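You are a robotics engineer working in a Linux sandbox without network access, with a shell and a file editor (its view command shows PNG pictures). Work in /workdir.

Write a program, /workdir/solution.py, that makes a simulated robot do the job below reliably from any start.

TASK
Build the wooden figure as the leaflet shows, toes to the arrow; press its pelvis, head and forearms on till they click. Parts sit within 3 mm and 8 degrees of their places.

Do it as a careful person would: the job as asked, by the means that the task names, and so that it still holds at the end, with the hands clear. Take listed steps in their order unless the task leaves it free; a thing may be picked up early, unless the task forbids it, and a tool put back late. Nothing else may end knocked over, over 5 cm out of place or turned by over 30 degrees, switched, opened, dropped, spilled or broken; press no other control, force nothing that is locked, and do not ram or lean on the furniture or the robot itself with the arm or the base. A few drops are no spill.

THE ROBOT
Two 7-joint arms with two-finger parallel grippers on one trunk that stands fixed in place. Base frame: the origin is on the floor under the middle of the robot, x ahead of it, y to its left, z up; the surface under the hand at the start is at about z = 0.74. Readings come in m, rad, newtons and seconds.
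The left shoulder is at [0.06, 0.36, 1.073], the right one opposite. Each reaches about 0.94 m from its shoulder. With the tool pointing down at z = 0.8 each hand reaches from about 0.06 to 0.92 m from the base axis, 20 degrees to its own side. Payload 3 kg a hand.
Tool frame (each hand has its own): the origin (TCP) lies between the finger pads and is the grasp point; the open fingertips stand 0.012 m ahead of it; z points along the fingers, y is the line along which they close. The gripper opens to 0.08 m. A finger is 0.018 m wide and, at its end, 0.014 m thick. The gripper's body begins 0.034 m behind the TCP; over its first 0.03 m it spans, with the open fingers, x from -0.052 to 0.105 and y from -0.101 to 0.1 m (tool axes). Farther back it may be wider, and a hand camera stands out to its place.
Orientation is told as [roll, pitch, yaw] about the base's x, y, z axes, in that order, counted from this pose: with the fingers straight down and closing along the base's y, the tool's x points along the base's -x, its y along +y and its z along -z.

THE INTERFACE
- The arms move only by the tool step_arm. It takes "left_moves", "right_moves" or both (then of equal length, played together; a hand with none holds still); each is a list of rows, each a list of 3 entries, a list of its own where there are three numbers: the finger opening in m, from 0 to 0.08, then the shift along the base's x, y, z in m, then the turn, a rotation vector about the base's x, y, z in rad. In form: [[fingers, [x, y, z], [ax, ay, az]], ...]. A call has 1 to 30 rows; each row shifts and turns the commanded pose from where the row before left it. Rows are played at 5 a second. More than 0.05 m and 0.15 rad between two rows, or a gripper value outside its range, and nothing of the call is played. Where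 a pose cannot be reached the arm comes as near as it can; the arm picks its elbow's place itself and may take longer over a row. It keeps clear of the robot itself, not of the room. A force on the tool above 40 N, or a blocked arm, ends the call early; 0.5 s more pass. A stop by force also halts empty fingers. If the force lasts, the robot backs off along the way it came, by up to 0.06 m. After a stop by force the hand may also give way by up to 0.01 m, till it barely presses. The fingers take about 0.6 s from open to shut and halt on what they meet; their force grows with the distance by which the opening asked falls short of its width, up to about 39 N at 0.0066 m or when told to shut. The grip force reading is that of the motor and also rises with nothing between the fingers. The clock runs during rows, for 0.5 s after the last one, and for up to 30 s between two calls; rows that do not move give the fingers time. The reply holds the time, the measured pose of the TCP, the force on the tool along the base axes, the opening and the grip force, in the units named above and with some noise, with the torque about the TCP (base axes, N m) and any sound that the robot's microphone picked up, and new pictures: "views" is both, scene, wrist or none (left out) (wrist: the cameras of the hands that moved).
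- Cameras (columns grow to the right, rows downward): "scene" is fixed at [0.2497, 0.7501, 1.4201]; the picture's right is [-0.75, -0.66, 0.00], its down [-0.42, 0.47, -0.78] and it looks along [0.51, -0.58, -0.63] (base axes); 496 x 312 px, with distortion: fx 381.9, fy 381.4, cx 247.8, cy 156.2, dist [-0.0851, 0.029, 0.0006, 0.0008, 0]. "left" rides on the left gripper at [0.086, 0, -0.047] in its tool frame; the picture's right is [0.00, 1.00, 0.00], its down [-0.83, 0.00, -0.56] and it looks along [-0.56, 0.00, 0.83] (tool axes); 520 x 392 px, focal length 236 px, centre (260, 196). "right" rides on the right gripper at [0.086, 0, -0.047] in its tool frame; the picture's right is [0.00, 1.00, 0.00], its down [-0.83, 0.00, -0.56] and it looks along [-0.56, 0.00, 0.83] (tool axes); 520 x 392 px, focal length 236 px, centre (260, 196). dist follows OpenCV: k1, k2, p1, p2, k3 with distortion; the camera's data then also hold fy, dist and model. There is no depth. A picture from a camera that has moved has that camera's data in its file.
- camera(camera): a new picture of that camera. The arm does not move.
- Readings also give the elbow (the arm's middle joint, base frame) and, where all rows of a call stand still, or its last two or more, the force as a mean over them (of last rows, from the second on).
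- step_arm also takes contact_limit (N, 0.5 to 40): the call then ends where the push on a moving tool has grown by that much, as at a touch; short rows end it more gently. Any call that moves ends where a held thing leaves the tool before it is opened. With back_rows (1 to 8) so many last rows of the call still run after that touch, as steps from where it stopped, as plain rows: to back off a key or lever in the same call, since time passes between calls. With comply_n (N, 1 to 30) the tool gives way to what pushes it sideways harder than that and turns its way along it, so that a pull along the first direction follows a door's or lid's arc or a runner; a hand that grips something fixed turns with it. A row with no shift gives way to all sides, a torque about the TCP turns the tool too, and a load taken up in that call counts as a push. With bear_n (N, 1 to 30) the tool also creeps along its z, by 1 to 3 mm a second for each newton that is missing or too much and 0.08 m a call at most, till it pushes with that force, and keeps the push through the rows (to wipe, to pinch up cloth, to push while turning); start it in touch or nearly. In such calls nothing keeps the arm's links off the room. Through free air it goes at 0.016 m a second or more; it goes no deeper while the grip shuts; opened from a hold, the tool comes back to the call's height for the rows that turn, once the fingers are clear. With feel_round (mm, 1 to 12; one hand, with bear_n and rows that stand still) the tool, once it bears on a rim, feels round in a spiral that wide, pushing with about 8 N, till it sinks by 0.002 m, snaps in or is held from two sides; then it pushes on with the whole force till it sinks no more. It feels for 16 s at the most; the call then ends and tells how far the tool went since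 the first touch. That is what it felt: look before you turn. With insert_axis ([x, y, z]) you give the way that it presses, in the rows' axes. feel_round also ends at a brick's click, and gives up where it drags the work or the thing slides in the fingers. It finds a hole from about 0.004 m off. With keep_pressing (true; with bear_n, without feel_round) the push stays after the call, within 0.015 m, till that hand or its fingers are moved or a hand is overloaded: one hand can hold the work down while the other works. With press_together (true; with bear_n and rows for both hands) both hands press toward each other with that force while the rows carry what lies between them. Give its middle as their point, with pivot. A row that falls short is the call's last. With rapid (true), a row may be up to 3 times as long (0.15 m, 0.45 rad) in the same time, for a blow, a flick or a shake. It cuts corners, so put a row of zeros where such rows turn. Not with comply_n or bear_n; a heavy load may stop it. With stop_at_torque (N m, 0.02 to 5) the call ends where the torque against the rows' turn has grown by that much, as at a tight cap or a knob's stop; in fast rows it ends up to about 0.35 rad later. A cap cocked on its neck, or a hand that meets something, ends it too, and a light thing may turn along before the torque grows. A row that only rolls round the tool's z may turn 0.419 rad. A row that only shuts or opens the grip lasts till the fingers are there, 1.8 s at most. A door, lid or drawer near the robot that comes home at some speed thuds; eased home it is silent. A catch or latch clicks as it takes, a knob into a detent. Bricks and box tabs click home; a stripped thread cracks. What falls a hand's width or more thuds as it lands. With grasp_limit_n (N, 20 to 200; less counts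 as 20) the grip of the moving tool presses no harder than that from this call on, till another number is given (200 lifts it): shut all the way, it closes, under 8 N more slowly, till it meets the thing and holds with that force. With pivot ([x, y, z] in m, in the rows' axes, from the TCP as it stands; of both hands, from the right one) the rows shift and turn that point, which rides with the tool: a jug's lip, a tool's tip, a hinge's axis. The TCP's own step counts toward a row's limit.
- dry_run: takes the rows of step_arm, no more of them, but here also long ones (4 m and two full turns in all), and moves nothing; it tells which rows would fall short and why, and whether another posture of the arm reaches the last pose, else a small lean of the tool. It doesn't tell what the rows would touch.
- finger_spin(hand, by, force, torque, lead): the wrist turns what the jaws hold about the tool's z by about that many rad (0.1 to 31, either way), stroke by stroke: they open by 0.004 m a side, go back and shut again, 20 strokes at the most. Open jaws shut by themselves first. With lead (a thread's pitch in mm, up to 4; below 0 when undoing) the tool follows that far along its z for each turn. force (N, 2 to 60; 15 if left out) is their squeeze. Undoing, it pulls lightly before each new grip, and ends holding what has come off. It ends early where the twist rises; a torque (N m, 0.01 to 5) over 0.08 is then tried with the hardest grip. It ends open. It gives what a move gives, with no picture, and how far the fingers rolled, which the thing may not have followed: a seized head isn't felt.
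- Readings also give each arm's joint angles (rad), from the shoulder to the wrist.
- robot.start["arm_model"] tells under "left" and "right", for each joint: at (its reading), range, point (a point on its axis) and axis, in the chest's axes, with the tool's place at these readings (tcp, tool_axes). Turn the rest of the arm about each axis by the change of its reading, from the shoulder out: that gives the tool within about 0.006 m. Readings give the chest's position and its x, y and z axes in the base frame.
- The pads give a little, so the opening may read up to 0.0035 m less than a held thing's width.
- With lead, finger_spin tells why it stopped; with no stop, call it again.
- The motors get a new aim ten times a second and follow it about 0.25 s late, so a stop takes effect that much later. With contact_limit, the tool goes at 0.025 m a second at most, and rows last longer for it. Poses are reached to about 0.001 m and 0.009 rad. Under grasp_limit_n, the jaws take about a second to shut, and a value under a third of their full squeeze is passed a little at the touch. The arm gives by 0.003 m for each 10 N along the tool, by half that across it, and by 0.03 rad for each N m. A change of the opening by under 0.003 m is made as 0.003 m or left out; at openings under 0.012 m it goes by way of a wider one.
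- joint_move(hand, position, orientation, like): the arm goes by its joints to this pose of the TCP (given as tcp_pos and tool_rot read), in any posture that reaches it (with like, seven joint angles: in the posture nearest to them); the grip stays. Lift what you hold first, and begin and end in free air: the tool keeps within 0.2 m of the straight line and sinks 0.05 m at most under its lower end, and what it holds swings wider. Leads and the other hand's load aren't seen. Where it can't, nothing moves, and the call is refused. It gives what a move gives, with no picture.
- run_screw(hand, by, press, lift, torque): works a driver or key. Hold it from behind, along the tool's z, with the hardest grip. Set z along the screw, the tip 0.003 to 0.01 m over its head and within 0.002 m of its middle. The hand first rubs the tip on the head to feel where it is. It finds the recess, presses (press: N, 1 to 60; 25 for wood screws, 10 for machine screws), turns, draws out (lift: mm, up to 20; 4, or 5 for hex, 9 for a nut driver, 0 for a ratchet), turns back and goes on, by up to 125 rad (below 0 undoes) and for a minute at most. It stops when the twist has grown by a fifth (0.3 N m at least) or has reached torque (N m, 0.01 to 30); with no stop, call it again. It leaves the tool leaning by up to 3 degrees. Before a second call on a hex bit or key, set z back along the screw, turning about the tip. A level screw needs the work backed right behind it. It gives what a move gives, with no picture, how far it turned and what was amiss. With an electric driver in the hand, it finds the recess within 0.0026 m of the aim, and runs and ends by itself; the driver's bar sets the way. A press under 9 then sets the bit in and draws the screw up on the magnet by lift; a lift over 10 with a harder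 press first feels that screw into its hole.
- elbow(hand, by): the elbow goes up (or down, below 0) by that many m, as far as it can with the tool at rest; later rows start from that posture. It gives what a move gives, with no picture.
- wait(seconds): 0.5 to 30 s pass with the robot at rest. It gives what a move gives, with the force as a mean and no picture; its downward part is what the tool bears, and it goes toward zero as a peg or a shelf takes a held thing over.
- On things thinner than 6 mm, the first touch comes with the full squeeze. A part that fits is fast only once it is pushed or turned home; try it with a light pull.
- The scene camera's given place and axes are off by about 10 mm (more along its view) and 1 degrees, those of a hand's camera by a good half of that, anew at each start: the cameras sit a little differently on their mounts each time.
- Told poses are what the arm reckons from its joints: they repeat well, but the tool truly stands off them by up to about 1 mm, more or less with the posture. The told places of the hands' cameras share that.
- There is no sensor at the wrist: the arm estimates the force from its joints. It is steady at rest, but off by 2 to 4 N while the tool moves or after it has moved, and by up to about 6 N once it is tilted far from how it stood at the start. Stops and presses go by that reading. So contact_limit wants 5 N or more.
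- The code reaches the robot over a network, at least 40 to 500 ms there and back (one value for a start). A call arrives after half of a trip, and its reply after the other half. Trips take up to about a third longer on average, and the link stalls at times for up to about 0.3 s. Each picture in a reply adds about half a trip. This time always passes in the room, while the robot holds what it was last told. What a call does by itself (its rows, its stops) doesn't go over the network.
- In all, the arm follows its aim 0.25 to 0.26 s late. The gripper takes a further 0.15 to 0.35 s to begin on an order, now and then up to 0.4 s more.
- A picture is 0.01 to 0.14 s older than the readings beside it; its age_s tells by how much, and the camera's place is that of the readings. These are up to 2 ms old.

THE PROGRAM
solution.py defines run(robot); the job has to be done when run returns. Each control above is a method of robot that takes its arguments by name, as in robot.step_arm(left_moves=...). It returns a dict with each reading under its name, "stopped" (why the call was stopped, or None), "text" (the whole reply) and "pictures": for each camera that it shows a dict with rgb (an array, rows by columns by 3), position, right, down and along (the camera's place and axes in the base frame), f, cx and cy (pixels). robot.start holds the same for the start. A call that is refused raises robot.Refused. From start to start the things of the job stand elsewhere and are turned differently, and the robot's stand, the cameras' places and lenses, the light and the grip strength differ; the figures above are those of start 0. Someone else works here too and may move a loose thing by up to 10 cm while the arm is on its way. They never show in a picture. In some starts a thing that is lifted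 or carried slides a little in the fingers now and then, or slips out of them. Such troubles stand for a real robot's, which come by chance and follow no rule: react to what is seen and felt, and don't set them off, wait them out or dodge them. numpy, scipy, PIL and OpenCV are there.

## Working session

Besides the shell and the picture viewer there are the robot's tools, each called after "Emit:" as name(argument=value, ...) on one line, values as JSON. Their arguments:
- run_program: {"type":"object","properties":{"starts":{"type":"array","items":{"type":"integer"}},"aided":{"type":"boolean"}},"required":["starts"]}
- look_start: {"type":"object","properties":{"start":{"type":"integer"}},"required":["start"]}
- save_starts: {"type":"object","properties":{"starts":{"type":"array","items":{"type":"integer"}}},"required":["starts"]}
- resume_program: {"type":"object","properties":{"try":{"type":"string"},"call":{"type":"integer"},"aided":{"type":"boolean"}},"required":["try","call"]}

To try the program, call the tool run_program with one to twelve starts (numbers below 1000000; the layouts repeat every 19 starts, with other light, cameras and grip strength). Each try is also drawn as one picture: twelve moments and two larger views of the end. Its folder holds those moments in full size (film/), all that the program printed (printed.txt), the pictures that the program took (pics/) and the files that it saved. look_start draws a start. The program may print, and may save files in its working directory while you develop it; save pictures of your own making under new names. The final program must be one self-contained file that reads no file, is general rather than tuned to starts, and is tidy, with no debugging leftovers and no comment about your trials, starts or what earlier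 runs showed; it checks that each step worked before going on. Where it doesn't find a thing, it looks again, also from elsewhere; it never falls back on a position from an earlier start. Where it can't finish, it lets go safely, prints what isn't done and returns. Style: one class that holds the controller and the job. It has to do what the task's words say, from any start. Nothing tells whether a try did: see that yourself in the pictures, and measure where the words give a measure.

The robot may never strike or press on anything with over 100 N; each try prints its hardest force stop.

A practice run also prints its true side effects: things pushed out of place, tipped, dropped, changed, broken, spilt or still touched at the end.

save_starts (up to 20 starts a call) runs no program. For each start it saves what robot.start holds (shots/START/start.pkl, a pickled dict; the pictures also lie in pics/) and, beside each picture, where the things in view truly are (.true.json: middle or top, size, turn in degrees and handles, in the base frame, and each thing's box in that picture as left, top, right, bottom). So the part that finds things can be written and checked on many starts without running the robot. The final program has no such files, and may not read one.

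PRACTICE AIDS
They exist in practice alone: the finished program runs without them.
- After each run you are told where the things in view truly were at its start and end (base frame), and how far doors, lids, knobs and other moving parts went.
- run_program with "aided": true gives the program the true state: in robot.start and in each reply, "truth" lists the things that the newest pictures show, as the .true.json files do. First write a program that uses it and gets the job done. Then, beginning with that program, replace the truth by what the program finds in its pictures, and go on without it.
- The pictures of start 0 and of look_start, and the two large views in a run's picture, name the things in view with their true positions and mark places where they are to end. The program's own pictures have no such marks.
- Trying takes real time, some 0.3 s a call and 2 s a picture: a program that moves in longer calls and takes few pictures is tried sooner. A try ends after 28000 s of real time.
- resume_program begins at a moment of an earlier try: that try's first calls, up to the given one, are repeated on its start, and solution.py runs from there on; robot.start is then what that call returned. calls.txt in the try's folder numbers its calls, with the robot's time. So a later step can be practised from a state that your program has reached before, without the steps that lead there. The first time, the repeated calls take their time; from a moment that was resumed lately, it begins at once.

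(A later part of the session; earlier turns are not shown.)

Emit:
run_program(starts=[134,135,136,137,138,139,140,141,142,143])

```text
start 134: the program ran to its end; ended at 1731 s after 686 calls; force stops 1, the hardest at 40 N; side effects: none; picture: runs/049_start134/film.png
truly, at the start (base frame, m): figure base middle [0.707, -0.007, 0.832], turned 35.0 degrees; figure foot middle [0.653, 0.289, 0.747], turned 134.0 degrees; figure shin middle [0.577, 0.423, 0.769], turned -162.0 degrees; knee ball middle [0.545, 0.099, 0.747], turned 70.0 degrees; figure thigh middle [0.661, 0.219, 0.769], turned -121.0 degrees; figure foot middle [0.525, 0.405, 0.747], turned 173.0 degrees; figure shin middle [0.602, 0.267, 0.769], turned -85.0 degrees; knee ball middle [0.754, 0.299, 0.755], turned 138.0 degrees; figure thigh middle [0.874, 0.119, 0.75], turned -167.0 degrees; waist ball middle [0.576, -0.41, 0.748], turned -165.0 degrees; figure chest middle [0.586, -0.248, 0.77], turned -169.0 degrees; figure neck middle [0.765, -0.376, 0.754], turned -69.0 degrees; upper arm middle [0.547, 0.041, 0.77], turned 152.0 degrees; upper arm middle [0.614, -0.133, 0.77], turned 143.0 degrees; figure pelvis middle [0.885, -0.051, 0.75], turned 87.0 degrees; figure head middle [0.562, -0.056, 0.753], turned -140.0 degrees
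truly, at the end (base frame, m): figure base middle [0.661, -0.001, 0.832], turned -91.0 degrees; figure foot middle [0.648, -0.014, 0.769], turned -92.0 degrees; figure shin middle [0.662, 0.013, 0.806], turned 169.0 degrees; knee ball middle [0.661, -0.015, 0.842], turned 65.0 degrees; figure thigh middle [0.661, -0.014, 0.878], turned 145.0 degrees; figure foot middle [0.649, 0.014, 0.769], turned -92.0 degrees; figure shin middle [0.661, -0.015, 0.806], turned -66.0 degrees; knee ball middle [0.662, 0.013, 0.842], turned 128.0 degrees; figure thigh middle [0.661, 0.013, 0.878], turned -144.0 degrees; waist ball middle [0.661, -0.001, 0.948], turned -87.0 degrees; figure chest middle [0.661, 0.0, 0.986], turned 90.0 degrees; figure neck middle [0.661, -0.001, 1.014], turned -21.0 degrees; upper arm middle [0.661, 0.059, 1.022], turned 176.0 degrees; upper arm middle [0.661, -0.06, 1.022], turned 104.0 degrees; figure pelvis middle [0.661, -0.001, 0.971], turned 90.0 degrees; figure head middle [0.662, -0.001, 1.041], turned -83.0 degrees
Mishap: the fingers met something on their way to the thigh.
Mishap: the base is not where it was.
Mishap: the pelvis lies otherwise than it seemed.
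Mishap: the forearm can't be brought to its place in this grip.
Mishap: the forearm didn't stay where it was put.
Mishap: the fingers met something on their way to the forearm.
The figure is built.

start 135: the program ran to its end; ended at 1634 s after 696 calls; force stops 0; side effects: none; picture: runs/049_start135/film.png
truly, at the start (base frame, m): figure base middle [0.724, 0.042, 0.832], turned -73.0 degrees; figure foot middle [0.465, 0.161, 0.747], turned -71.0 degrees; figure shin middle [0.431, 0.292, 0.769], turned -86.0 degrees; knee ball middle [0.62, 0.229, 0.747], turned -52.0 degrees; figure thigh middle [0.385, 0.186, 0.769], turned 80.0 degrees; figure foot middle [0.367, 0.23, 0.747], turned 86.0 degrees; figure shin middle [0.497, 0.318, 0.777], turned -86.0 degrees; knee ball middle [0.564, 0.064, 0.747], turned 93.0 degrees; figure thigh middle [0.439, 0.355, 0.769], turned 172.0 degrees; waist ball middle [0.447, -0.007, 0.748], turned -94.0 degrees; figure chest middle [0.684, -0.207, 0.77], turned -45.0 degrees; figure neck middle [0.428, -0.068, 0.746], turned 115.0 degrees; upper arm middle [0.464, 0.095, 0.77], turned 158.0 degrees; upper arm middle [0.345, 0.09, 0.77], turned -114.0 degrees; figure pelvis middle [0.662, -0.354, 0.753], turned -125.0 degrees; figure head middle [0.541, -0.099, 0.754], turned 30.0 degrees
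truly, at the end (base frame, m): figure base middle [0.637, 0.0, 0.832], turned -90.0 degrees; figure foot middle [0.625, 0.015, 0.769], turned -94.0 degrees; figure shin middle [0.637, -0.014, 0.806], turned 54.0 degrees; knee ball middle [0.638, 0.014, 0.842], turned -51.0 degrees; figure thigh middle [0.637, -0.014, 0.878], turned 42.0 degrees; figure foot middle [0.625, -0.014, 0.769], turned -87.0 degrees; figure shin middle [0.638, 0.014, 0.806], turned -148.0 degrees; knee ball middle [0.637, -0.014, 0.842], turned 47.0 degrees; figure thigh middle [0.637, 0.014, 0.878], turned -142.0 degrees; waist ball middle [0.638, 0.0, 0.948], turned -87.0 degrees; figure chest middle [0.637, 0.0, 0.986], turned 90.0 degrees; figure neck middle [0.637, 0.0, 1.014], turned -26.0 degrees; upper arm middle [0.637, 0.06, 1.022], turned -151.0 degrees; upper arm middle [0.638, -0.059, 1.022], turned 176.0 degrees; figure pelvis middle [0.637, 0.0, 0.971], turned 91.0 degrees; figure head middle [0.638, -0.001, 1.041], turned 168.0 degrees
Mishap: the arm was stopped on its way.
Mishap: the foot is not where it was.
Mishap: the arm was stopped on its way.
Mishap: the fingers met something on their way to the shin.
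Mishap: the shin has slid too far in the fingers.
Mishap: the arm was stopped on its way.
The figure is built.

start 136: the program ran to its end; ended at 1243 s after 475 calls; force stops 0; side effects: none; picture: runs/049_start136/film.png
truly, at the start (base frame, m): figure base middle [0.535, 0.093, 0.832], turned 96.0 degrees; figure foot middle [0.385, 0.021, 0.747], turned 13.0 degrees; figure shin middle [0.602, 0.299, 0.777], turned -13.0 degrees; knee ball middle [0.366, 0.199, 0.747], turned -178.0 degrees; figure thigh middle [0.389, 0.094, 0.769], turned -68.0 degrees; figure foot middle [0.552, 0.523, 0.747], turned 137.0 degrees; figure shin middle [0.41, 0.17, 0.769], turned 70.0 degrees; knee ball middle [0.547, 0.218, 0.747], turned -18.0 degrees; figure thigh middle [0.448, 0.26, 0.769], turned 89.0 degrees; waist ball middle [0.336, -0.177, 0.748], turned -86.0 degrees; figure chest middle [0.748, -0.175, 0.77], turned -74.0 degrees; figure neck middle [0.67, -0.069, 0.746], turned 109.0 degrees; upper arm middle [0.306, 0.104, 0.77], turned 124.0 degrees; upper arm middle [0.39, -0.04, 0.77], turned 105.0 degrees; figure pelvis middle [0.571, -0.038, 0.75], turned -106.0 degrees; figure head middle [0.653, -0.377, 0.753], turned -104.0 degrees
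truly, at the end (base frame, m): figure base middle [0.597, 0.001, 0.832], turned -91.0 degrees; figure foot middle [0.584, -0.013, 0.769], turned -89.0 degrees; figure shin middle [0.597, 0.015, 0.806], turned -26.0 degrees; knee ball middle [0.596, -0.013, 0.842], turned 133.0 degrees; figure thigh middle [0.597, -0.013, 0.878], turned -66.0 degrees; figure foot middle [0.585, 0.014, 0.769], turned -91.0 degrees; figure shin middle [0.596, -0.013, 0.806], turned 123.0 degrees; knee ball middle [0.597, 0.014, 0.842], turned -25.0 degrees; figure thigh middle [0.597, 0.015, 0.878], turned 142.0 degrees; waist ball middle [0.597, 0.0, 0.948], turned -48.0 degrees; figure chest middle [0.597, 0.001, 0.986], turned -90.0 degrees; figure neck middle [0.597, 0.0, 1.014], turned 91.0 degrees; upper arm middle [0.597, -0.059, 1.022], turned -5.0 degrees; upper arm middle [0.597, 0.06, 1.022], turned -154.0 degrees; figure pelvis middle [0.597, 0.001, 0.971], turned 89.0 degrees; figure head middle [0.597, 0.001, 1.041], turned -69.0 degrees
The figure is built.

start 137: the program ran to its end; ended at 1258 s after 544 calls; force stops 0; side effects: none; picture: runs/049_start137/film.png
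truly, at the start (base frame, m): figure base middle [0.733, -0.073, 0.832], turned -157.0 degrees; figure foot middle [0.641, 0.233, 0.747], turned 23.0 degrees; figure shin middle [0.636, 0.339, 0.769], turned -13.0 degrees; knee ball middle [0.647, 0.134, 0.747], turned -93.0 degrees; figure thigh middle [0.583, 0.173, 0.769], turned -46.0 degrees; figure foot middle [0.576, 0.346, 0.747], turned -115.0 degrees; figure shin middle [0.614, 0.002, 0.769], turned 44.0 degrees; knee ball middle [0.543, -0.036, 0.747], turned -171.0 degrees; figure thigh middle [0.597, 0.048, 0.769], turned 88.0 degrees; waist ball middle [0.715, 0.065, 0.748], turned 159.0 degrees; figure chest middle [0.922, -0.382, 0.77], turned 3.0 degrees; figure neck middle [0.544, -0.38, 0.746], turned -78.0 degrees; upper arm middle [0.731, -0.482, 0.77], turned 78.0 degrees; upper arm middle [0.887, -0.302, 0.77], turned 82.0 degrees; figure pelvis middle [0.883, 0.016, 0.75], turned 152.0 degrees; figure head middle [0.85, -0.335, 0.754], turned 140.0 degrees
truly, at the end (base frame, m): figure base middle [0.635, 0.0, 0.832], turned -90.0 degrees; figure foot middle [0.623, 0.014, 0.769], turned -90.0 degrees; figure shin middle [0.635, 0.014, 0.806], turned -57.0 degrees; knee ball middle [0.635, 0.014, 0.842], turned -98.0 degrees; figure thigh middle [0.635, -0.014, 0.878], turned -46.0 degrees; figure foot middle [0.623, -0.014, 0.769], turned -88.0 degrees; figure shin middle [0.636, -0.014, 0.806], turned 48.0 degrees; knee ball middle [0.635, -0.014, 0.842], turned -144.0 degrees; figure thigh middle [0.635, 0.014, 0.878], turned 102.0 degrees; waist ball middle [0.635, 0.0, 0.948], turned 162.0 degrees; figure chest middle [0.635, 0.0, 0.986], turned 90.0 degrees; figure neck middle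 [0.636, 0.0, 1.014], turned 5.0 degrees; upper arm middle [0.635, -0.059, 1.022], turned 25.0 degrees; upper arm middle [0.636, 0.06, 1.022], turned 14.0 degrees; figure pelvis middle [0.635, 0.0, 0.971], turned 91.0 degrees; figure head middle [0.636, 0.0, 1.041], turned 46.0 degrees
The figure is built.

start 138: the program ran to its end; ended at 1424 s after 552 calls; force stops 0; side effects: none; picture: runs/049_start138/film.png
truly, at the start (base frame, m): figure base middle [0.707, -0.04, 0.832], turned -74.0 degrees; figure foot middle [0.569, -0.111, 0.747], turned -177.0 degrees; figure shin middle [0.852, -0.026, 0.769], turned 178.0 degrees; knee ball middle [0.644, 0.079, 0.747], turned 31.0 degrees; figure thigh middle [0.551, 0.073, 0.769], turned 132.0 degrees; figure foot middle [0.622, 0.168, 0.747], turned -160.0 degrees; figure shin middle [0.564, 0.124, 0.769], turned -179.0 degrees; knee ball middle [0.528, 0.337, 0.747], turned -96.0 degrees; figure thigh middle [0.744, 0.214, 0.777], turned 103.0 degrees; waist ball middle [0.709, -0.422, 0.756], turned -53.0 degrees; figure chest middle [0.912, -0.133, 0.77], turned 141.0 degrees; figure neck middle [0.819, -0.219, 0.754], turned -47.0 degrees; upper arm middle [0.789, -0.151, 0.77], turned 157.0 degrees; upper arm middle [0.864, -0.226, 0.77], turned -58.0 degrees; figure pelvis middle [0.783, -0.211, 0.757], turned 163.0 degrees; figure head middle [0.554, -0.219, 0.753], turned 54.0 degrees
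truly, at the end (base frame, m): figure base middle [0.603, -0.011, 0.832], turned -90.0 degrees; figure foot middle [0.591, 0.004, 0.769], turned -93.0 degrees; figure shin middle [0.603, -0.025, 0.806], turned -127.0 degrees; knee ball middle [0.603, -0.025, 0.842], turned 33.0 degrees; figure thigh middle [0.603, 0.003, 0.878], turned 133.0 degrees; figure foot middle [0.591, -0.024, 0.769], turned -93.0 degrees; figure shin middle [0.604, 0.004, 0.806], turned 177.0 degrees; knee ball middle [0.603, 0.003, 0.842], turned -142.0 degrees; figure thigh middle [0.603, -0.024, 0.878], turned 94.0 degrees; waist ball middle [0.603, -0.011, 0.948], turned 48.0 degrees; figure chest middle [0.603, -0.011, 0.986], turned 90.0 degrees; figure neck middle [0.603, -0.011, 1.014], turned -32.0 degrees; upper arm middle [0.603, -0.07, 1.022], turned 144.0 degrees; upper arm middle [0.604, 0.049, 1.022], turned -81.0 degrees; figure pelvis middle [0.603, -0.011, 0.971], turned 90.0 degrees; figure head middle [0.603, -0.011, 1.041], turned 119.0 degrees
The figure is built.

start 139: the program ran to its end; ended at 1287 s after 541 calls; force stops 0; side effects: none; picture: runs/049_start139/film.png
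truly, at the start (base frame, m): figure base middle [0.72, 0.047, 0.832], turned -166.0 degrees; figure foot middle [0.531, 0.48, 0.747], turned 34.0 degrees; figure shin middle [0.607, 0.25, 0.769], turned 40.0 degrees; knee ball middle [0.774, 0.235, 0.755], turned 39.0 degrees; figure thigh middle [0.671, 0.163, 0.769], turned 31.0 degrees; figure foot middle [0.616, 0.375, 0.747], turned -84.0 degrees; figure shin middle [0.666, 0.238, 0.769], turned 71.0 degrees; knee ball middle [0.847, 0.058, 0.747], turned -143.0 degrees; figure thigh middle [0.828, 0.263, 0.777], turned 118.0 degrees; waist ball middle [0.694, -0.213, 0.756], turned 57.0 degrees; figure chest middle [0.749, -0.414, 0.77], turned -142.0 degrees; figure neck middle [0.856, -0.214, 0.746], turned 144.0 degrees; upper arm middle [0.547, -0.189, 0.77], turned -44.0 degrees; upper arm middle [0.598, -0.035, 0.77], turned 83.0 degrees; figure pelvis middle [0.601, -0.438, 0.75], turned -42.0 degrees; figure head middle [0.846, -0.032, 0.753], turned -148.0 degrees
truly, at the end (base frame, m): figure base middle [0.603, 0.0, 0.832], turned -90.0 degrees; figure foot middle [0.59, -0.014, 0.769], turned -89.0 degrees; figure shin middle [0.603, 0.014, 0.806], turned 32.0 degrees; knee ball middle [0.603, 0.014, 0.842], turned -19.0 degrees; figure thigh middle [0.602, -0.015, 0.878], turned -9.0 degrees; figure foot middle [0.59, 0.013, 0.769], turned -88.0 degrees; figure shin middle [0.603, -0.015, 0.806], turned 70.0 degrees; knee ball middle [0.603, -0.015, 0.842], turned 12.0 degrees; figure thigh middle [0.603, 0.013, 0.878], turned 103.0 degrees; waist ball middle [0.602, -0.001, 0.948], turned 83.0 degrees; figure chest middle [0.603, -0.001, 0.986], turned -91.0 degrees; figure neck middle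 [0.602, -0.001, 1.014], turned 138.0 degrees; upper arm middle [0.603, 0.059, 1.022], turned -8.0 degrees; upper arm middle [0.602, -0.06, 1.022], turned 4.0 degrees; figure pelvis middle [0.603, 0.0, 0.971], turned 90.0 degrees; figure head middle [0.603, -0.001, 1.041], turned -179.0 degrees
The figure is built.

start 140: the program ran to its end; ended at 1405 s after 563 calls; force stops 0; side effects: none; picture: runs/049_start140/film.png
truly, at the start (base frame, m): figure base middle [0.73, 0.02, 0.832], turned -90.0 degrees; figure foot middle [0.605, 0.202, 0.747], turned 94.0 degrees; figure shin middle [0.882, -0.013, 0.769], turned -130.0 degrees; knee ball middle [0.837, 0.127, 0.747], turned -27.0 degrees; figure thigh middle [0.568, 0.442, 0.769], turned 132.0 degrees; figure foot middle [0.605, 0.105, 0.747], turned -145.0 degrees; figure shin middle [0.574, -0.117, 0.769], turned 61.0 degrees; knee ball middle [0.57, 0.16, 0.747], turned 163.0 degrees; figure thigh middle [0.66, 0.149, 0.769], turned 171.0 degrees; waist ball middle [0.692, -0.112, 0.748], turned 177.0 degrees; figure chest middle [0.546, -0.361, 0.77], turned 98.0 degrees; figure neck middle [0.872, -0.094, 0.746], turned -129.0 degrees; upper arm middle [0.542, -0.232, 0.77], turned 150.0 degrees; upper arm middle [0.538, -0.062, 0.77], turned 47.0 degrees; figure pelvis middle [0.62, -0.015, 0.75], turned -1.0 degrees; figure head middle [0.685, -0.173, 0.761], turned -12.0 degrees
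truly, at the end (base frame, m): figure base middle [0.625, -0.021, 0.832], turned -91.0 degrees; figure foot middle [0.613, -0.007, 0.769], turned -90.0 degrees; figure shin middle [0.625, -0.035, 0.806], turned -31.0 degrees; knee ball middle [0.625, -0.035, 0.842], turned 18.0 degrees; figure thigh middle [0.625, -0.007, 0.878], turned 120.0 degrees; figure foot middle [0.613, -0.035, 0.769], turned -88.0 degrees; figure shin middle [0.625, -0.007, 0.806], turned 127.0 degrees; knee ball middle [0.625, -0.006, 0.842], turned 62.0 degrees; figure thigh middle [0.625, -0.035, 0.878], turned 166.0 degrees; waist ball middle [0.625, -0.021, 0.948], turned -165.0 degrees; figure chest middle [0.625, -0.021, 0.986], turned 88.0 degrees; figure neck middle [0.625, -0.02, 1.014], turned -136.0 degrees; upper arm middle [0.623, -0.08, 1.022], turned 71.0 degrees; upper arm middle [0.627, 0.039, 1.022], turned 114.0 degrees; figure pelvis middle [0.625, -0.021, 0.971], turned 90.0 degrees; figure head middle [0.625, -0.021, 1.041], turned 125.0 degrees
The figure is built.

start 141: the program ran to its end; ended at 1278 s after 532 calls; force stops 0; side effects: none; picture: runs/049_start141/film.png
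truly, at the start (base frame, m): figure base middle [0.849, -0.052, 0.832], turned 81.0 degrees; figure foot middle [0.83, 0.377, 0.747], turned -76.0 degrees; figure shin middle [0.786, 0.168, 0.777], turned -18.0 degrees; knee ball middle [0.603, 0.353, 0.747], turned -105.0 degrees; figure thigh middle [0.551, 0.314, 0.769], turned 165.0 degrees; figure foot middle [0.552, 0.204, 0.747], turned 172.0 degrees; figure shin middle [0.632, 0.012, 0.769], turned -112.0 degrees; knee ball middle [0.598, 0.151, 0.747], turned -73.0 degrees; figure thigh middle [0.629, 0.087, 0.769], turned -135.0 degrees; waist ball middle [0.707, -0.095, 0.748], turned -87.0 degrees; figure chest middle [0.733, -0.389, 0.778], turned -108.0 degrees; figure neck middle [0.523, -0.236, 0.746], turned 86.0 degrees; upper arm middle [0.753, -0.152, 0.748], turned -3.0 degrees; upper arm middle [0.58, -0.372, 0.77], turned 23.0 degrees; figure pelvis middle [0.613, -0.135, 0.752], turned -163.0 degrees; figure head middle [0.549, -0.091, 0.753], turned 41.0 degrees
truly, at the end (base frame, m): figure base middle [0.607, 0.032, 0.832], turned -89.0 degrees; figure foot middle [0.594, 0.046, 0.769], turned -91.0 degrees; figure shin middle [0.607, 0.018, 0.806], turned -34.0 degrees; knee ball middle [0.607, 0.046, 0.842], turned -124.0 degrees; figure thigh middle [0.607, 0.046, 0.878], turned -176.0 degrees; figure foot middle [0.595, 0.018, 0.769], turned -88.0 degrees; figure shin middle [0.607, 0.046, 0.806], turned -94.0 degrees; knee ball middle [0.607, 0.018, 0.842], turned -54.0 degrees; figure thigh middle [0.607, 0.018, 0.878], turned -148.0 degrees; waist ball middle [0.607, 0.031, 0.948], turned -48.0 degrees; figure chest middle [0.607, 0.032, 0.986], turned -89.0 degrees;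 figure neck middle [0.607, 0.032, 1.014], turned 52.0 degrees; upper arm middle [0.608, -0.028, 1.022], turned -73.0 degrees; upper arm middle [0.606, 0.092, 1.022], turned 7.0 degrees; figure pelvis middle [0.607, 0.032, 0.971], turned 91.0 degrees; figure head middle [0.607, 0.032, 1.041], turned 110.0 degrees
The figure is built.

start 142: the program ran to its end; ended at 1988 s after 755 calls; force stops 0; side effects: none; picture: runs/049_start142/film.png
truly, at the start (base frame, m): figure base middle [0.867, 0.023, 0.832], turned 179.0 degrees; figure foot middle [0.756, 0.115, 0.747], turned 122.0 degrees; figure shin middle [0.778, 0.205, 0.769], turned 14.0 degrees; knee ball middle [0.618, 0.293, 0.747], turned -162.0 degrees; figure thigh middle [0.563, 0.376, 0.769], turned -1.0 degrees; figure foot middle [0.713, 0.186, 0.747], turned -7.0 degrees; figure shin middle [0.746, 0.344, 0.777], turned -133.0 degrees; knee ball middle [0.575, 0.33, 0.747], turned -42.0 degrees; figure thigh middle [0.674, 0.518, 0.769], turned 131.0 degrees; waist ball middle [0.675, 0.085, 0.748], turned 35.0 degrees; figure chest middle [0.888, -0.163, 0.77], turned 175.0 degrees; figure neck middle [0.608, 0.034, 0.746], turned 70.0 degrees; upper arm middle [0.535, -0.23, 0.77], turned 167.0 degrees; upper arm middle [0.636, -0.389, 0.77], turned 124.0 degrees; figure pelvis middle [0.727, -0.011, 0.75], turned 25.0 degrees; figure head middle [0.76, -0.271, 0.761], turned -66.0 degrees
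truly, at the end (base frame, m): figure base middle [0.574, -0.004, 0.832], turned -93.0 degrees; figure foot middle [0.563, 0.011, 0.769], turned -94.0 degrees; figure shin middle [0.574, -0.018, 0.806], turned -19.0 degrees; knee ball middle [0.574, -0.018, 0.842], turned -163.0 degrees; figure thigh middle [0.573, -0.018, 0.878], turned -55.0 degrees; figure foot middle [0.561, -0.017, 0.769], turned -91.0 degrees; figure shin middle [0.575, 0.01, 0.806], turned -156.0 degrees; knee ball middle [0.575, 0.01, 0.842], turned -58.0 degrees; figure thigh middle [0.575, 0.01, 0.878], turned 115.0 degrees; waist ball middle [0.574, -0.004, 0.948], turned -4.0 degrees; figure chest middle [0.574, -0.004, 0.986], turned 87.0 degrees; figure neck middle [0.574, -0.004, 1.014], turned 62.0 degrees; upper arm middle [0.571, -0.063, 1.022], turned 96.0 degrees; upper arm middle [0.577, 0.055, 1.022], turned -46.0 degrees; figure pelvis middle [0.574, -0.004, 0.971], turned 88.0 degrees; figure head middle [0.574, -0.004, 1.041], turned 117.0 degrees
Mishap: the hand was stopped on its way.
Mishap: the forearm is not where it was.
Mishap: no forearm can be taken.
Mishap: the forearm is not where it was.
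Mishap: the forearm is not where it was.
Mishap: the forearm is not where it was.
Mishap: the forearm is not where it was.
Mishap: the forearm is not where it was.
Mishap: the forearm is not where it was.
Not done: turn the left foot to the arrow (not begun).
Not done: turn the right foot to the arrow (not begun).
Not done: press the clicking parts home (not begun).
Not done: put the right forearm on (the forearm is not where it was).
Not done: see that the figure stands whole (not begun).
Not done: set the shoulders straight (not begun).

start 143: the program ran to its end; ended at 1381 s after 552 calls; force stops 0; side effects: none; picture: runs/049_start143/film.png
truly, at the start (base frame, m): figure base middle [0.753, -0.004, 0.832], turned -93.0 degrees; figure foot middle [0.593, -0.063, 0.747], turned 28.0 degrees; figure shin middle [0.662, 0.122, 0.769], turned 47.0 degrees; knee ball middle [0.808, 0.138, 0.747], turned -176.0 degrees; figure thigh middle [0.671, 0.376, 0.777], turned -173.0 degrees; figure foot middle [0.767, 0.147, 0.747], turned -179.0 degrees; figure shin middle [0.556, 0.348, 0.769], turned 6.0 degrees; knee ball middle [0.795, 0.478, 0.747], turned 71.0 degrees; figure thigh middle [0.702, 0.173, 0.769], turned -120.0 degrees; waist ball middle [0.79, -0.321, 0.756], turned -114.0 degrees; figure chest middle [0.914, -0.126, 0.77], turned 35.0 degrees; figure neck middle [0.577, -0.207, 0.746], turned 40.0 degrees; upper arm middle [0.596, 0.151, 0.77], turned -134.0 degrees; upper arm middle [0.525, -0.128, 0.77], turned 7.0 degrees; figure pelvis middle [0.651, -0.17, 0.754], turned -147.0 degrees; figure head middle [0.727, -0.232, 0.761], turned -159.0 degrees
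truly, at the end (base frame, m): figure base middle [0.605, 0.001, 0.832], turned -89.0 degrees; figure foot middle [0.592, 0.014, 0.769], turned -87.0 degrees; figure shin middle [0.605, -0.013, 0.806], turned 45.0 degrees; knee ball middle [0.605, -0.014, 0.842], turned 158.0 degrees; figure thigh middle [0.605, 0.015, 0.878], turned 162.0 degrees; figure foot middle [0.593, -0.013, 0.769], turned -90.0 degrees; figure shin middle [0.605, 0.015, 0.806], turned 24.0 degrees; knee ball middle [0.605, 0.015, 0.842], turned 20.0 degrees; figure thigh middle [0.605, -0.013, 0.878], turned -114.0 degrees; waist ball middle [0.605, 0.0, 0.948], turned -120.0 degrees; figure chest middle [0.605, 0.001, 0.986], turned -87.0 degrees; figure neck middle [0.605, 0.001, 1.014], turned 102.0 degrees; upper arm middle [0.602, 0.06, 1.022], turned -60.0 degrees; upper arm middle [0.608, -0.059, 1.022], turned -35.0 degrees; figure pelvis middle [0.605, 0.001, 0.971], turned 91.0 degrees; figure head middle [0.605, 0.0, 1.041], turned -94.0 degrees
Mishap: the hand was stopped on its way.
The figure is built.
```

```bash
cd /workdir; export OPENBLAS_NUM_THREADS=1; cat dev/ends.py; cd dev; python3 ends.py '../runs/049_start*' || python3 ends.py '049_start*'; ls ../runs/049_start142 ../runs/049_start142/film; ls ../runs/049_start142/pics | wc -l
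```

```text
"""ends.py 'RUNGLOB' [n]: the last n pictures of each run in one sheet"""
import glob,sys,cv2,numpy as np
n=int(sys.argv[2]) if len(sys.argv)>2 else 2; tiles=[]
for run in sorted(glob.glob('/workdir/runs/'+sys.argv[1]),key=lambda r:int(r.split('start')[1])):
    for f in sorted(glob.glob(run+'/pics/*.png'),key=lambda f:int(f.split('/')[-1].split('_')[0]))[-n:]:
        im=cv2.imread(f)[:,100:420]; cv2.putText(im,run.split('start')[1]+' '+f.split('/')[-1][:-4],(4,14),0,0.45,(0,255,255),1); tiles.append(im)
c=min(len(tiles),6 if len(tiles)>8 else 4); tiles+=[0*tiles[0]]*(-len(tiles)%c)
cv2.imwrite('/workdir/v/a.png',np.vstack([np.hstack(tiles[k:k+c]) for k in range(0,len(tiles),c)]))
../runs/049_start142:
calls.txt
film
film.png
pics
printed.txt
solution.py

../runs/049_start142/film:
00_0s.png
01_48s.png
02_116s.png
03_193s.png
04_305s.png
05_484s.png
06_669s.png
07_918s.png
08_1143s.png
09_1407s.png
10_1642s.png
11_1988s.png
640
```

View /workdir/runs/049_start142/film.png

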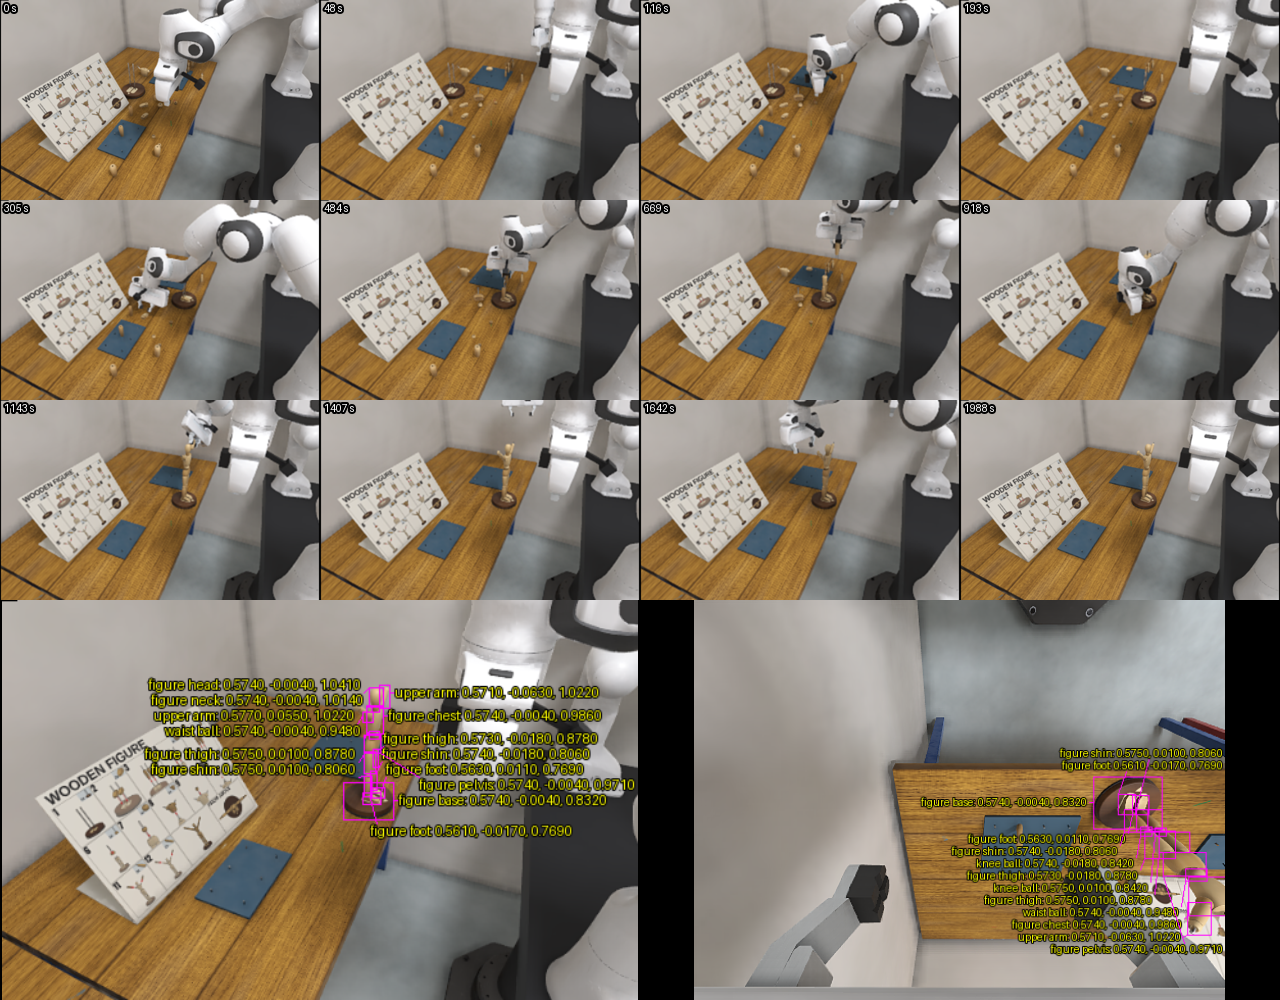

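View /workdir/v/a.png

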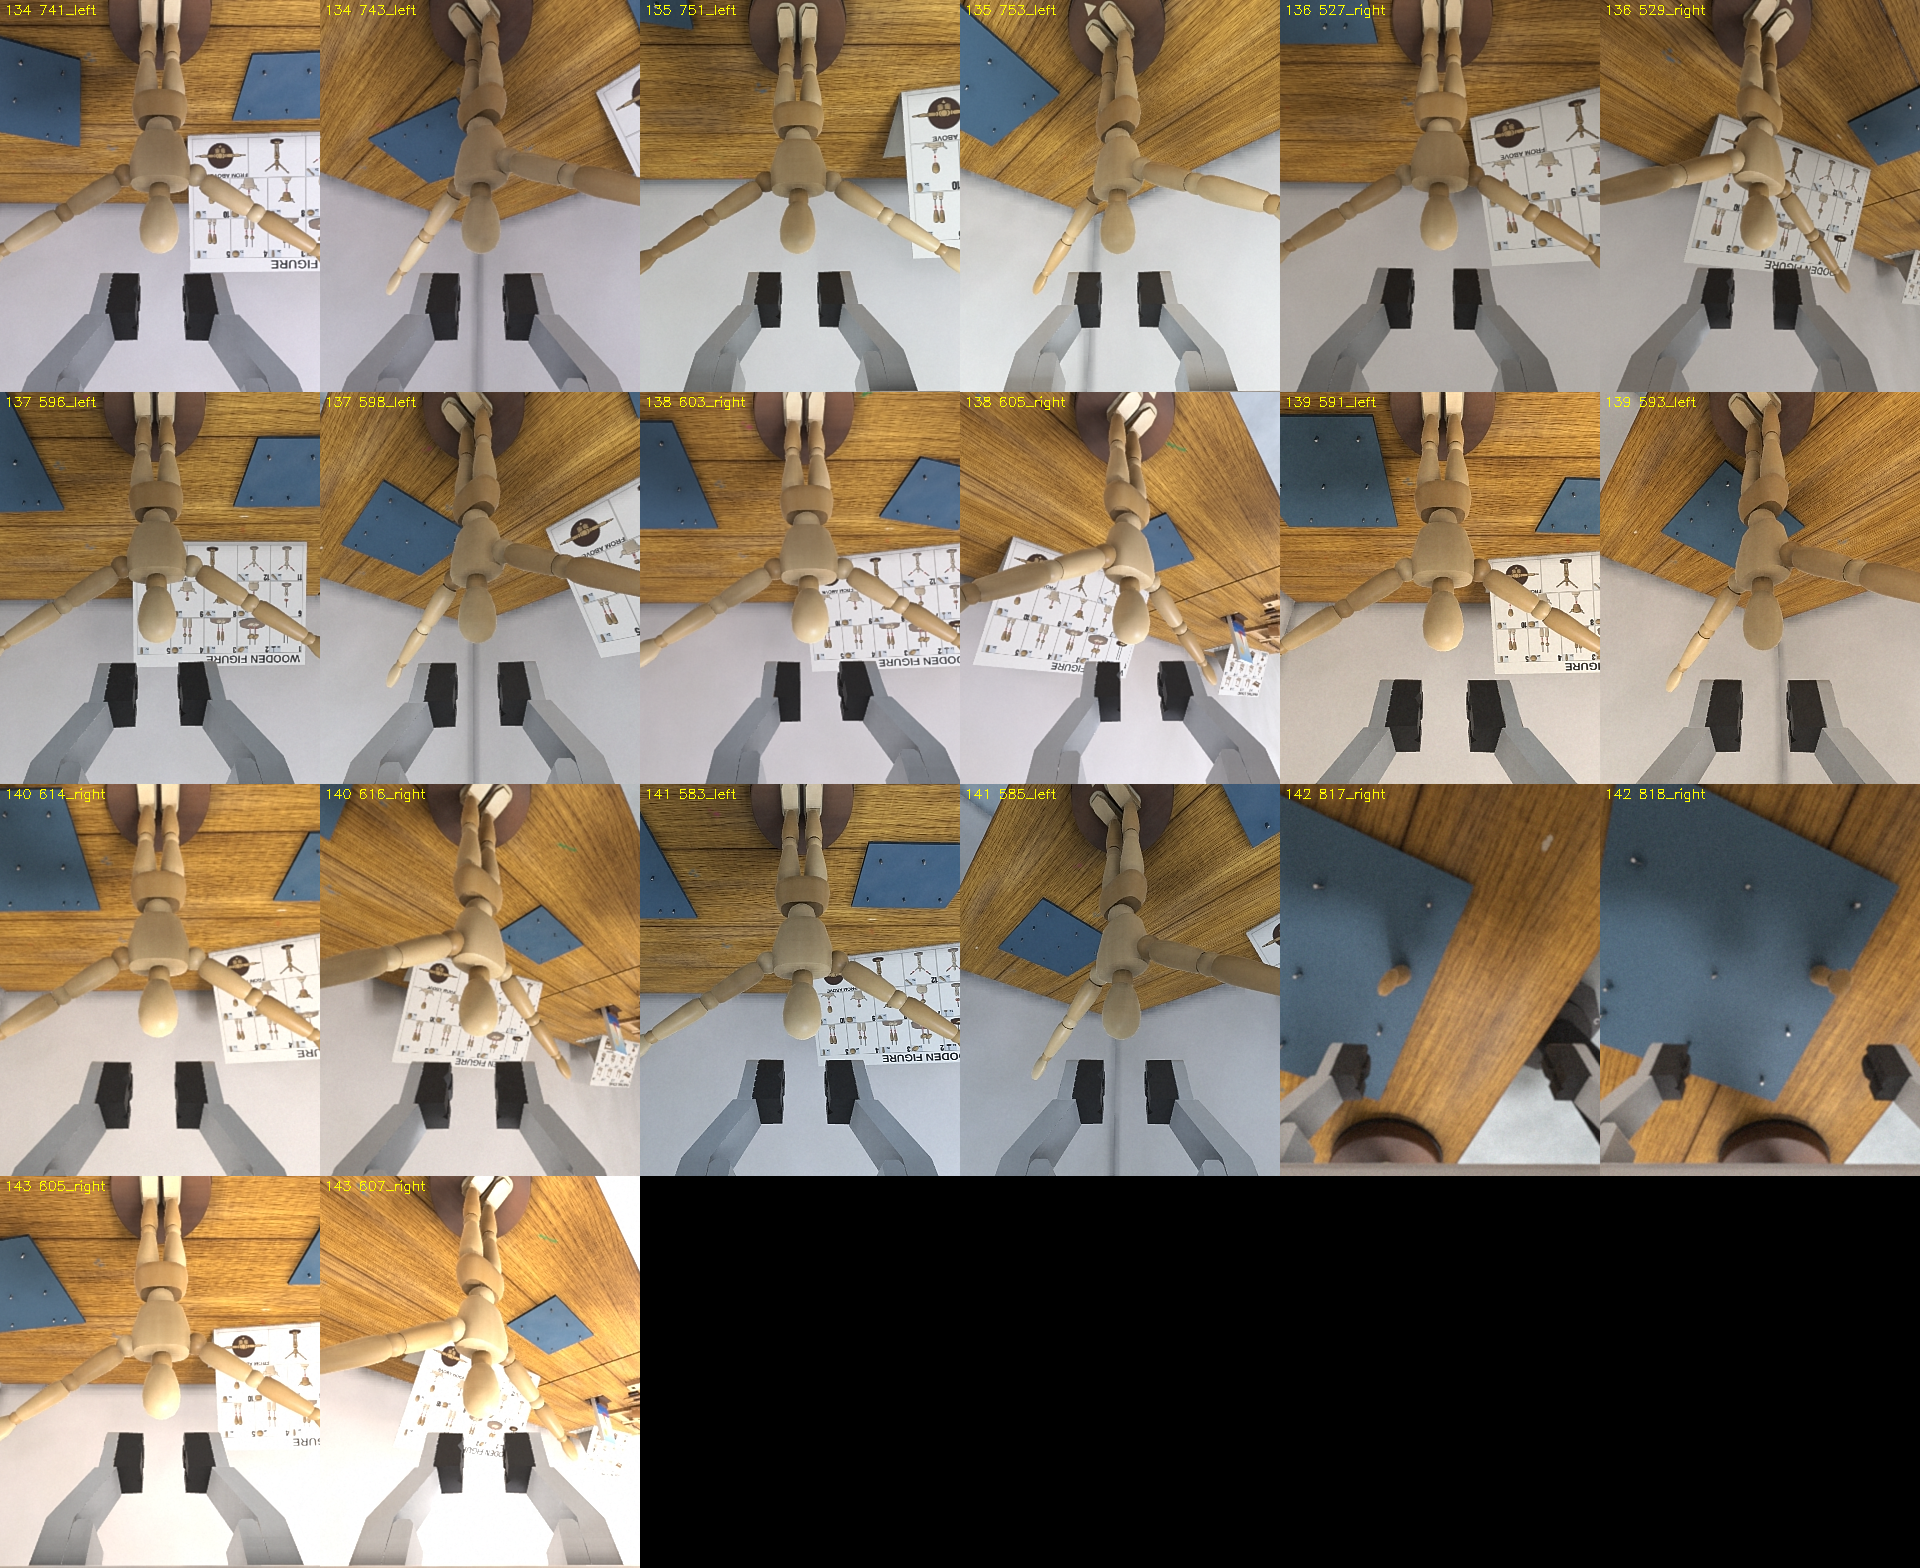

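```bash
cd /workdir; grep -n "is not where it was" dev/*.py | grep -v built_; cat dev/pv.py; cat dev/rc.py | head -40; tail -30 runs/049_start142/calls.txt | cut -c1-200
```

```text
dev/sight.py:207:            self.lose(part, "is not where it was")
dev/sight.py:240:            self.lose(self.base, "is not where it was")
"""views rebuilt from a run's pics folder"""
import glob,json
from job import *
np.set_printoptions(precision=2,suppress=True,linewidth=200)
def load(run,names,gain,err=np.zeros(6),width=OPEN):
    V=[]
    for n in names:
        p=json.load(open(f'/workdir/runs/{run}/pics/{n}.json')); rgb=cv2.imread(f'/workdir/runs/{run}/pics/{n}.png')[...,::-1]
        rgb=(rgb*gain).round().clip(0,255).astype(np.uint8); told=told_camera(p)
        v=SimpleNamespace(rgb=rgb,maps=segment(rgb),told=told,f=p['f'],centre=np.array([p['cx'],p['cy']])-0.5,tool=told@inv(MOUNT)); v.T=nudged(told,err)
        v.hand=[(finger_pieces(width),v.tool)]; v.clear=clear_mask(v); V.append(v)
    return V
def setup(run,hand):
    gain=white_balance(cv2.imread(f'/workdir/runs/{run}/pics/000_{hand}.png')[...,::-1])
    names=sorted(f.split('/')[-1][:-4] for f in glob.glob(f'/workdir/runs/{run}/pics/*_{hand}.png'))[1:9]
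    S=load(run,names,gain); err,m=calibrate(S); return gain,err,S
"""rc.py 'RUNGLOB' [old]: redo all close-up recognitions of logged aided runs and compare with the truth"""
import sys,re,glob,time,importlib.util
from vw import *
import find,harness
from job import *
from builtins import print
if len(sys.argv)>2:
    sp=importlib.util.spec_from_file_location('f',sys.argv[2]); find=importlib.util.module_from_spec(sp); sp.loader.exec_module(find)
n=0;t0=time.time()
for run in sorted(glob.glob('/workdir/runs/'+sys.argv[1])):
    V=views(run)
    for i,kind in re.findall(r'v(\d+) see ([a-z ]+) d',open(run+'/out.txt').read()):
        i=int(i); vs=ready(V[i-1:i+1]); v=vs[1]; ts=[t for t in v.truth or [] if harness.NAMES.get(t['name'])==kind]
        c=[T for k,T in v.bodies if k==kind]
        if not c or not ts: continue
        T0=min(c,key=lambda T:np.linalg.norm(apply(T,SHAPES[kind].middle)-apply(v.tool,[0,0,0.06]))); t=min(ts,key=lambda t:np.linalg.norm(t['centre']-apply(T0,SHAPES[kind].middle)))
        others=[(SHAPES[k].pieces,T) for k,T in v.bodies if T is not T0]; kinds={k for (k,T),m in zip(v.bodies,v.mounted) if not m and 0.55<SHAPES[k].volume/SHAPES[kind].volume<1.8}
        level=lambda p:np.where(board_distance(v.boards,p)<0.002,BOARD,TABLE)
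        f=find.identify(vs,apply(T0,SHAPES[kind].skin),kinds,level,others,[(kind,T0)]); best=max(f,key=lambda k:f[k][0]*(1.03 if k==kind else 1))
        T,sh,_=fit(best,f[best][1],vs,others,*leeway(f[best][1]),search=0.002); n+=1
        tilt=np.degrees(np.arccos(T[2,2].clip(-1,1)))
        if best!=kind or sh<0.86 or abs(tilt-t['tilt'])>8 and kind not in('knee','waist','neck'): print(run[-11:],i,kind,best,f'sh{sh:.2f} tilt{tilt:.0f}/{t["tilt"]} yaw{np.degrees(np.arctan2(T[1,0],T[0,0])):.0f}/{t["yaw"]:.0f}',flush=True)
print(n,time.time()-t0)
726 1919.5 s joint_move
727 1920.7 s step_arm
728 1922.8 s joint_move
729 1923.9 s step_arm
730 1927.3 s joint_move
731 1928.4 s step_arm
732 1932.0 s joint_move
733 1933.3 s step_arm
734 1937.0 s joint_move
735 1939.2 s joint_move
736 1940.3 s step_arm
737 1942.7 s joint_move
738 1943.9 s step_arm
739 1946.2 s joint_move
740 1948.1 s joint_move
741 1949.2 s step_arm
742 1953.0 s joint_move
743 1954.1 s step_arm
744 1956.4 s joint_move
745 1957.6 s step_arm
746 1959.9 s joint_move
747 1961.1 s step_arm
748 1964.4 s joint_move
749 1965.6 s step_arm
750 1969.2 s joint_move
751 1970.4 s step_arm
752 1980.1 s joint_move
753 1981.2 s step_arm
754 1983.9 s step_arm
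755 1987.8 s joint_move
```

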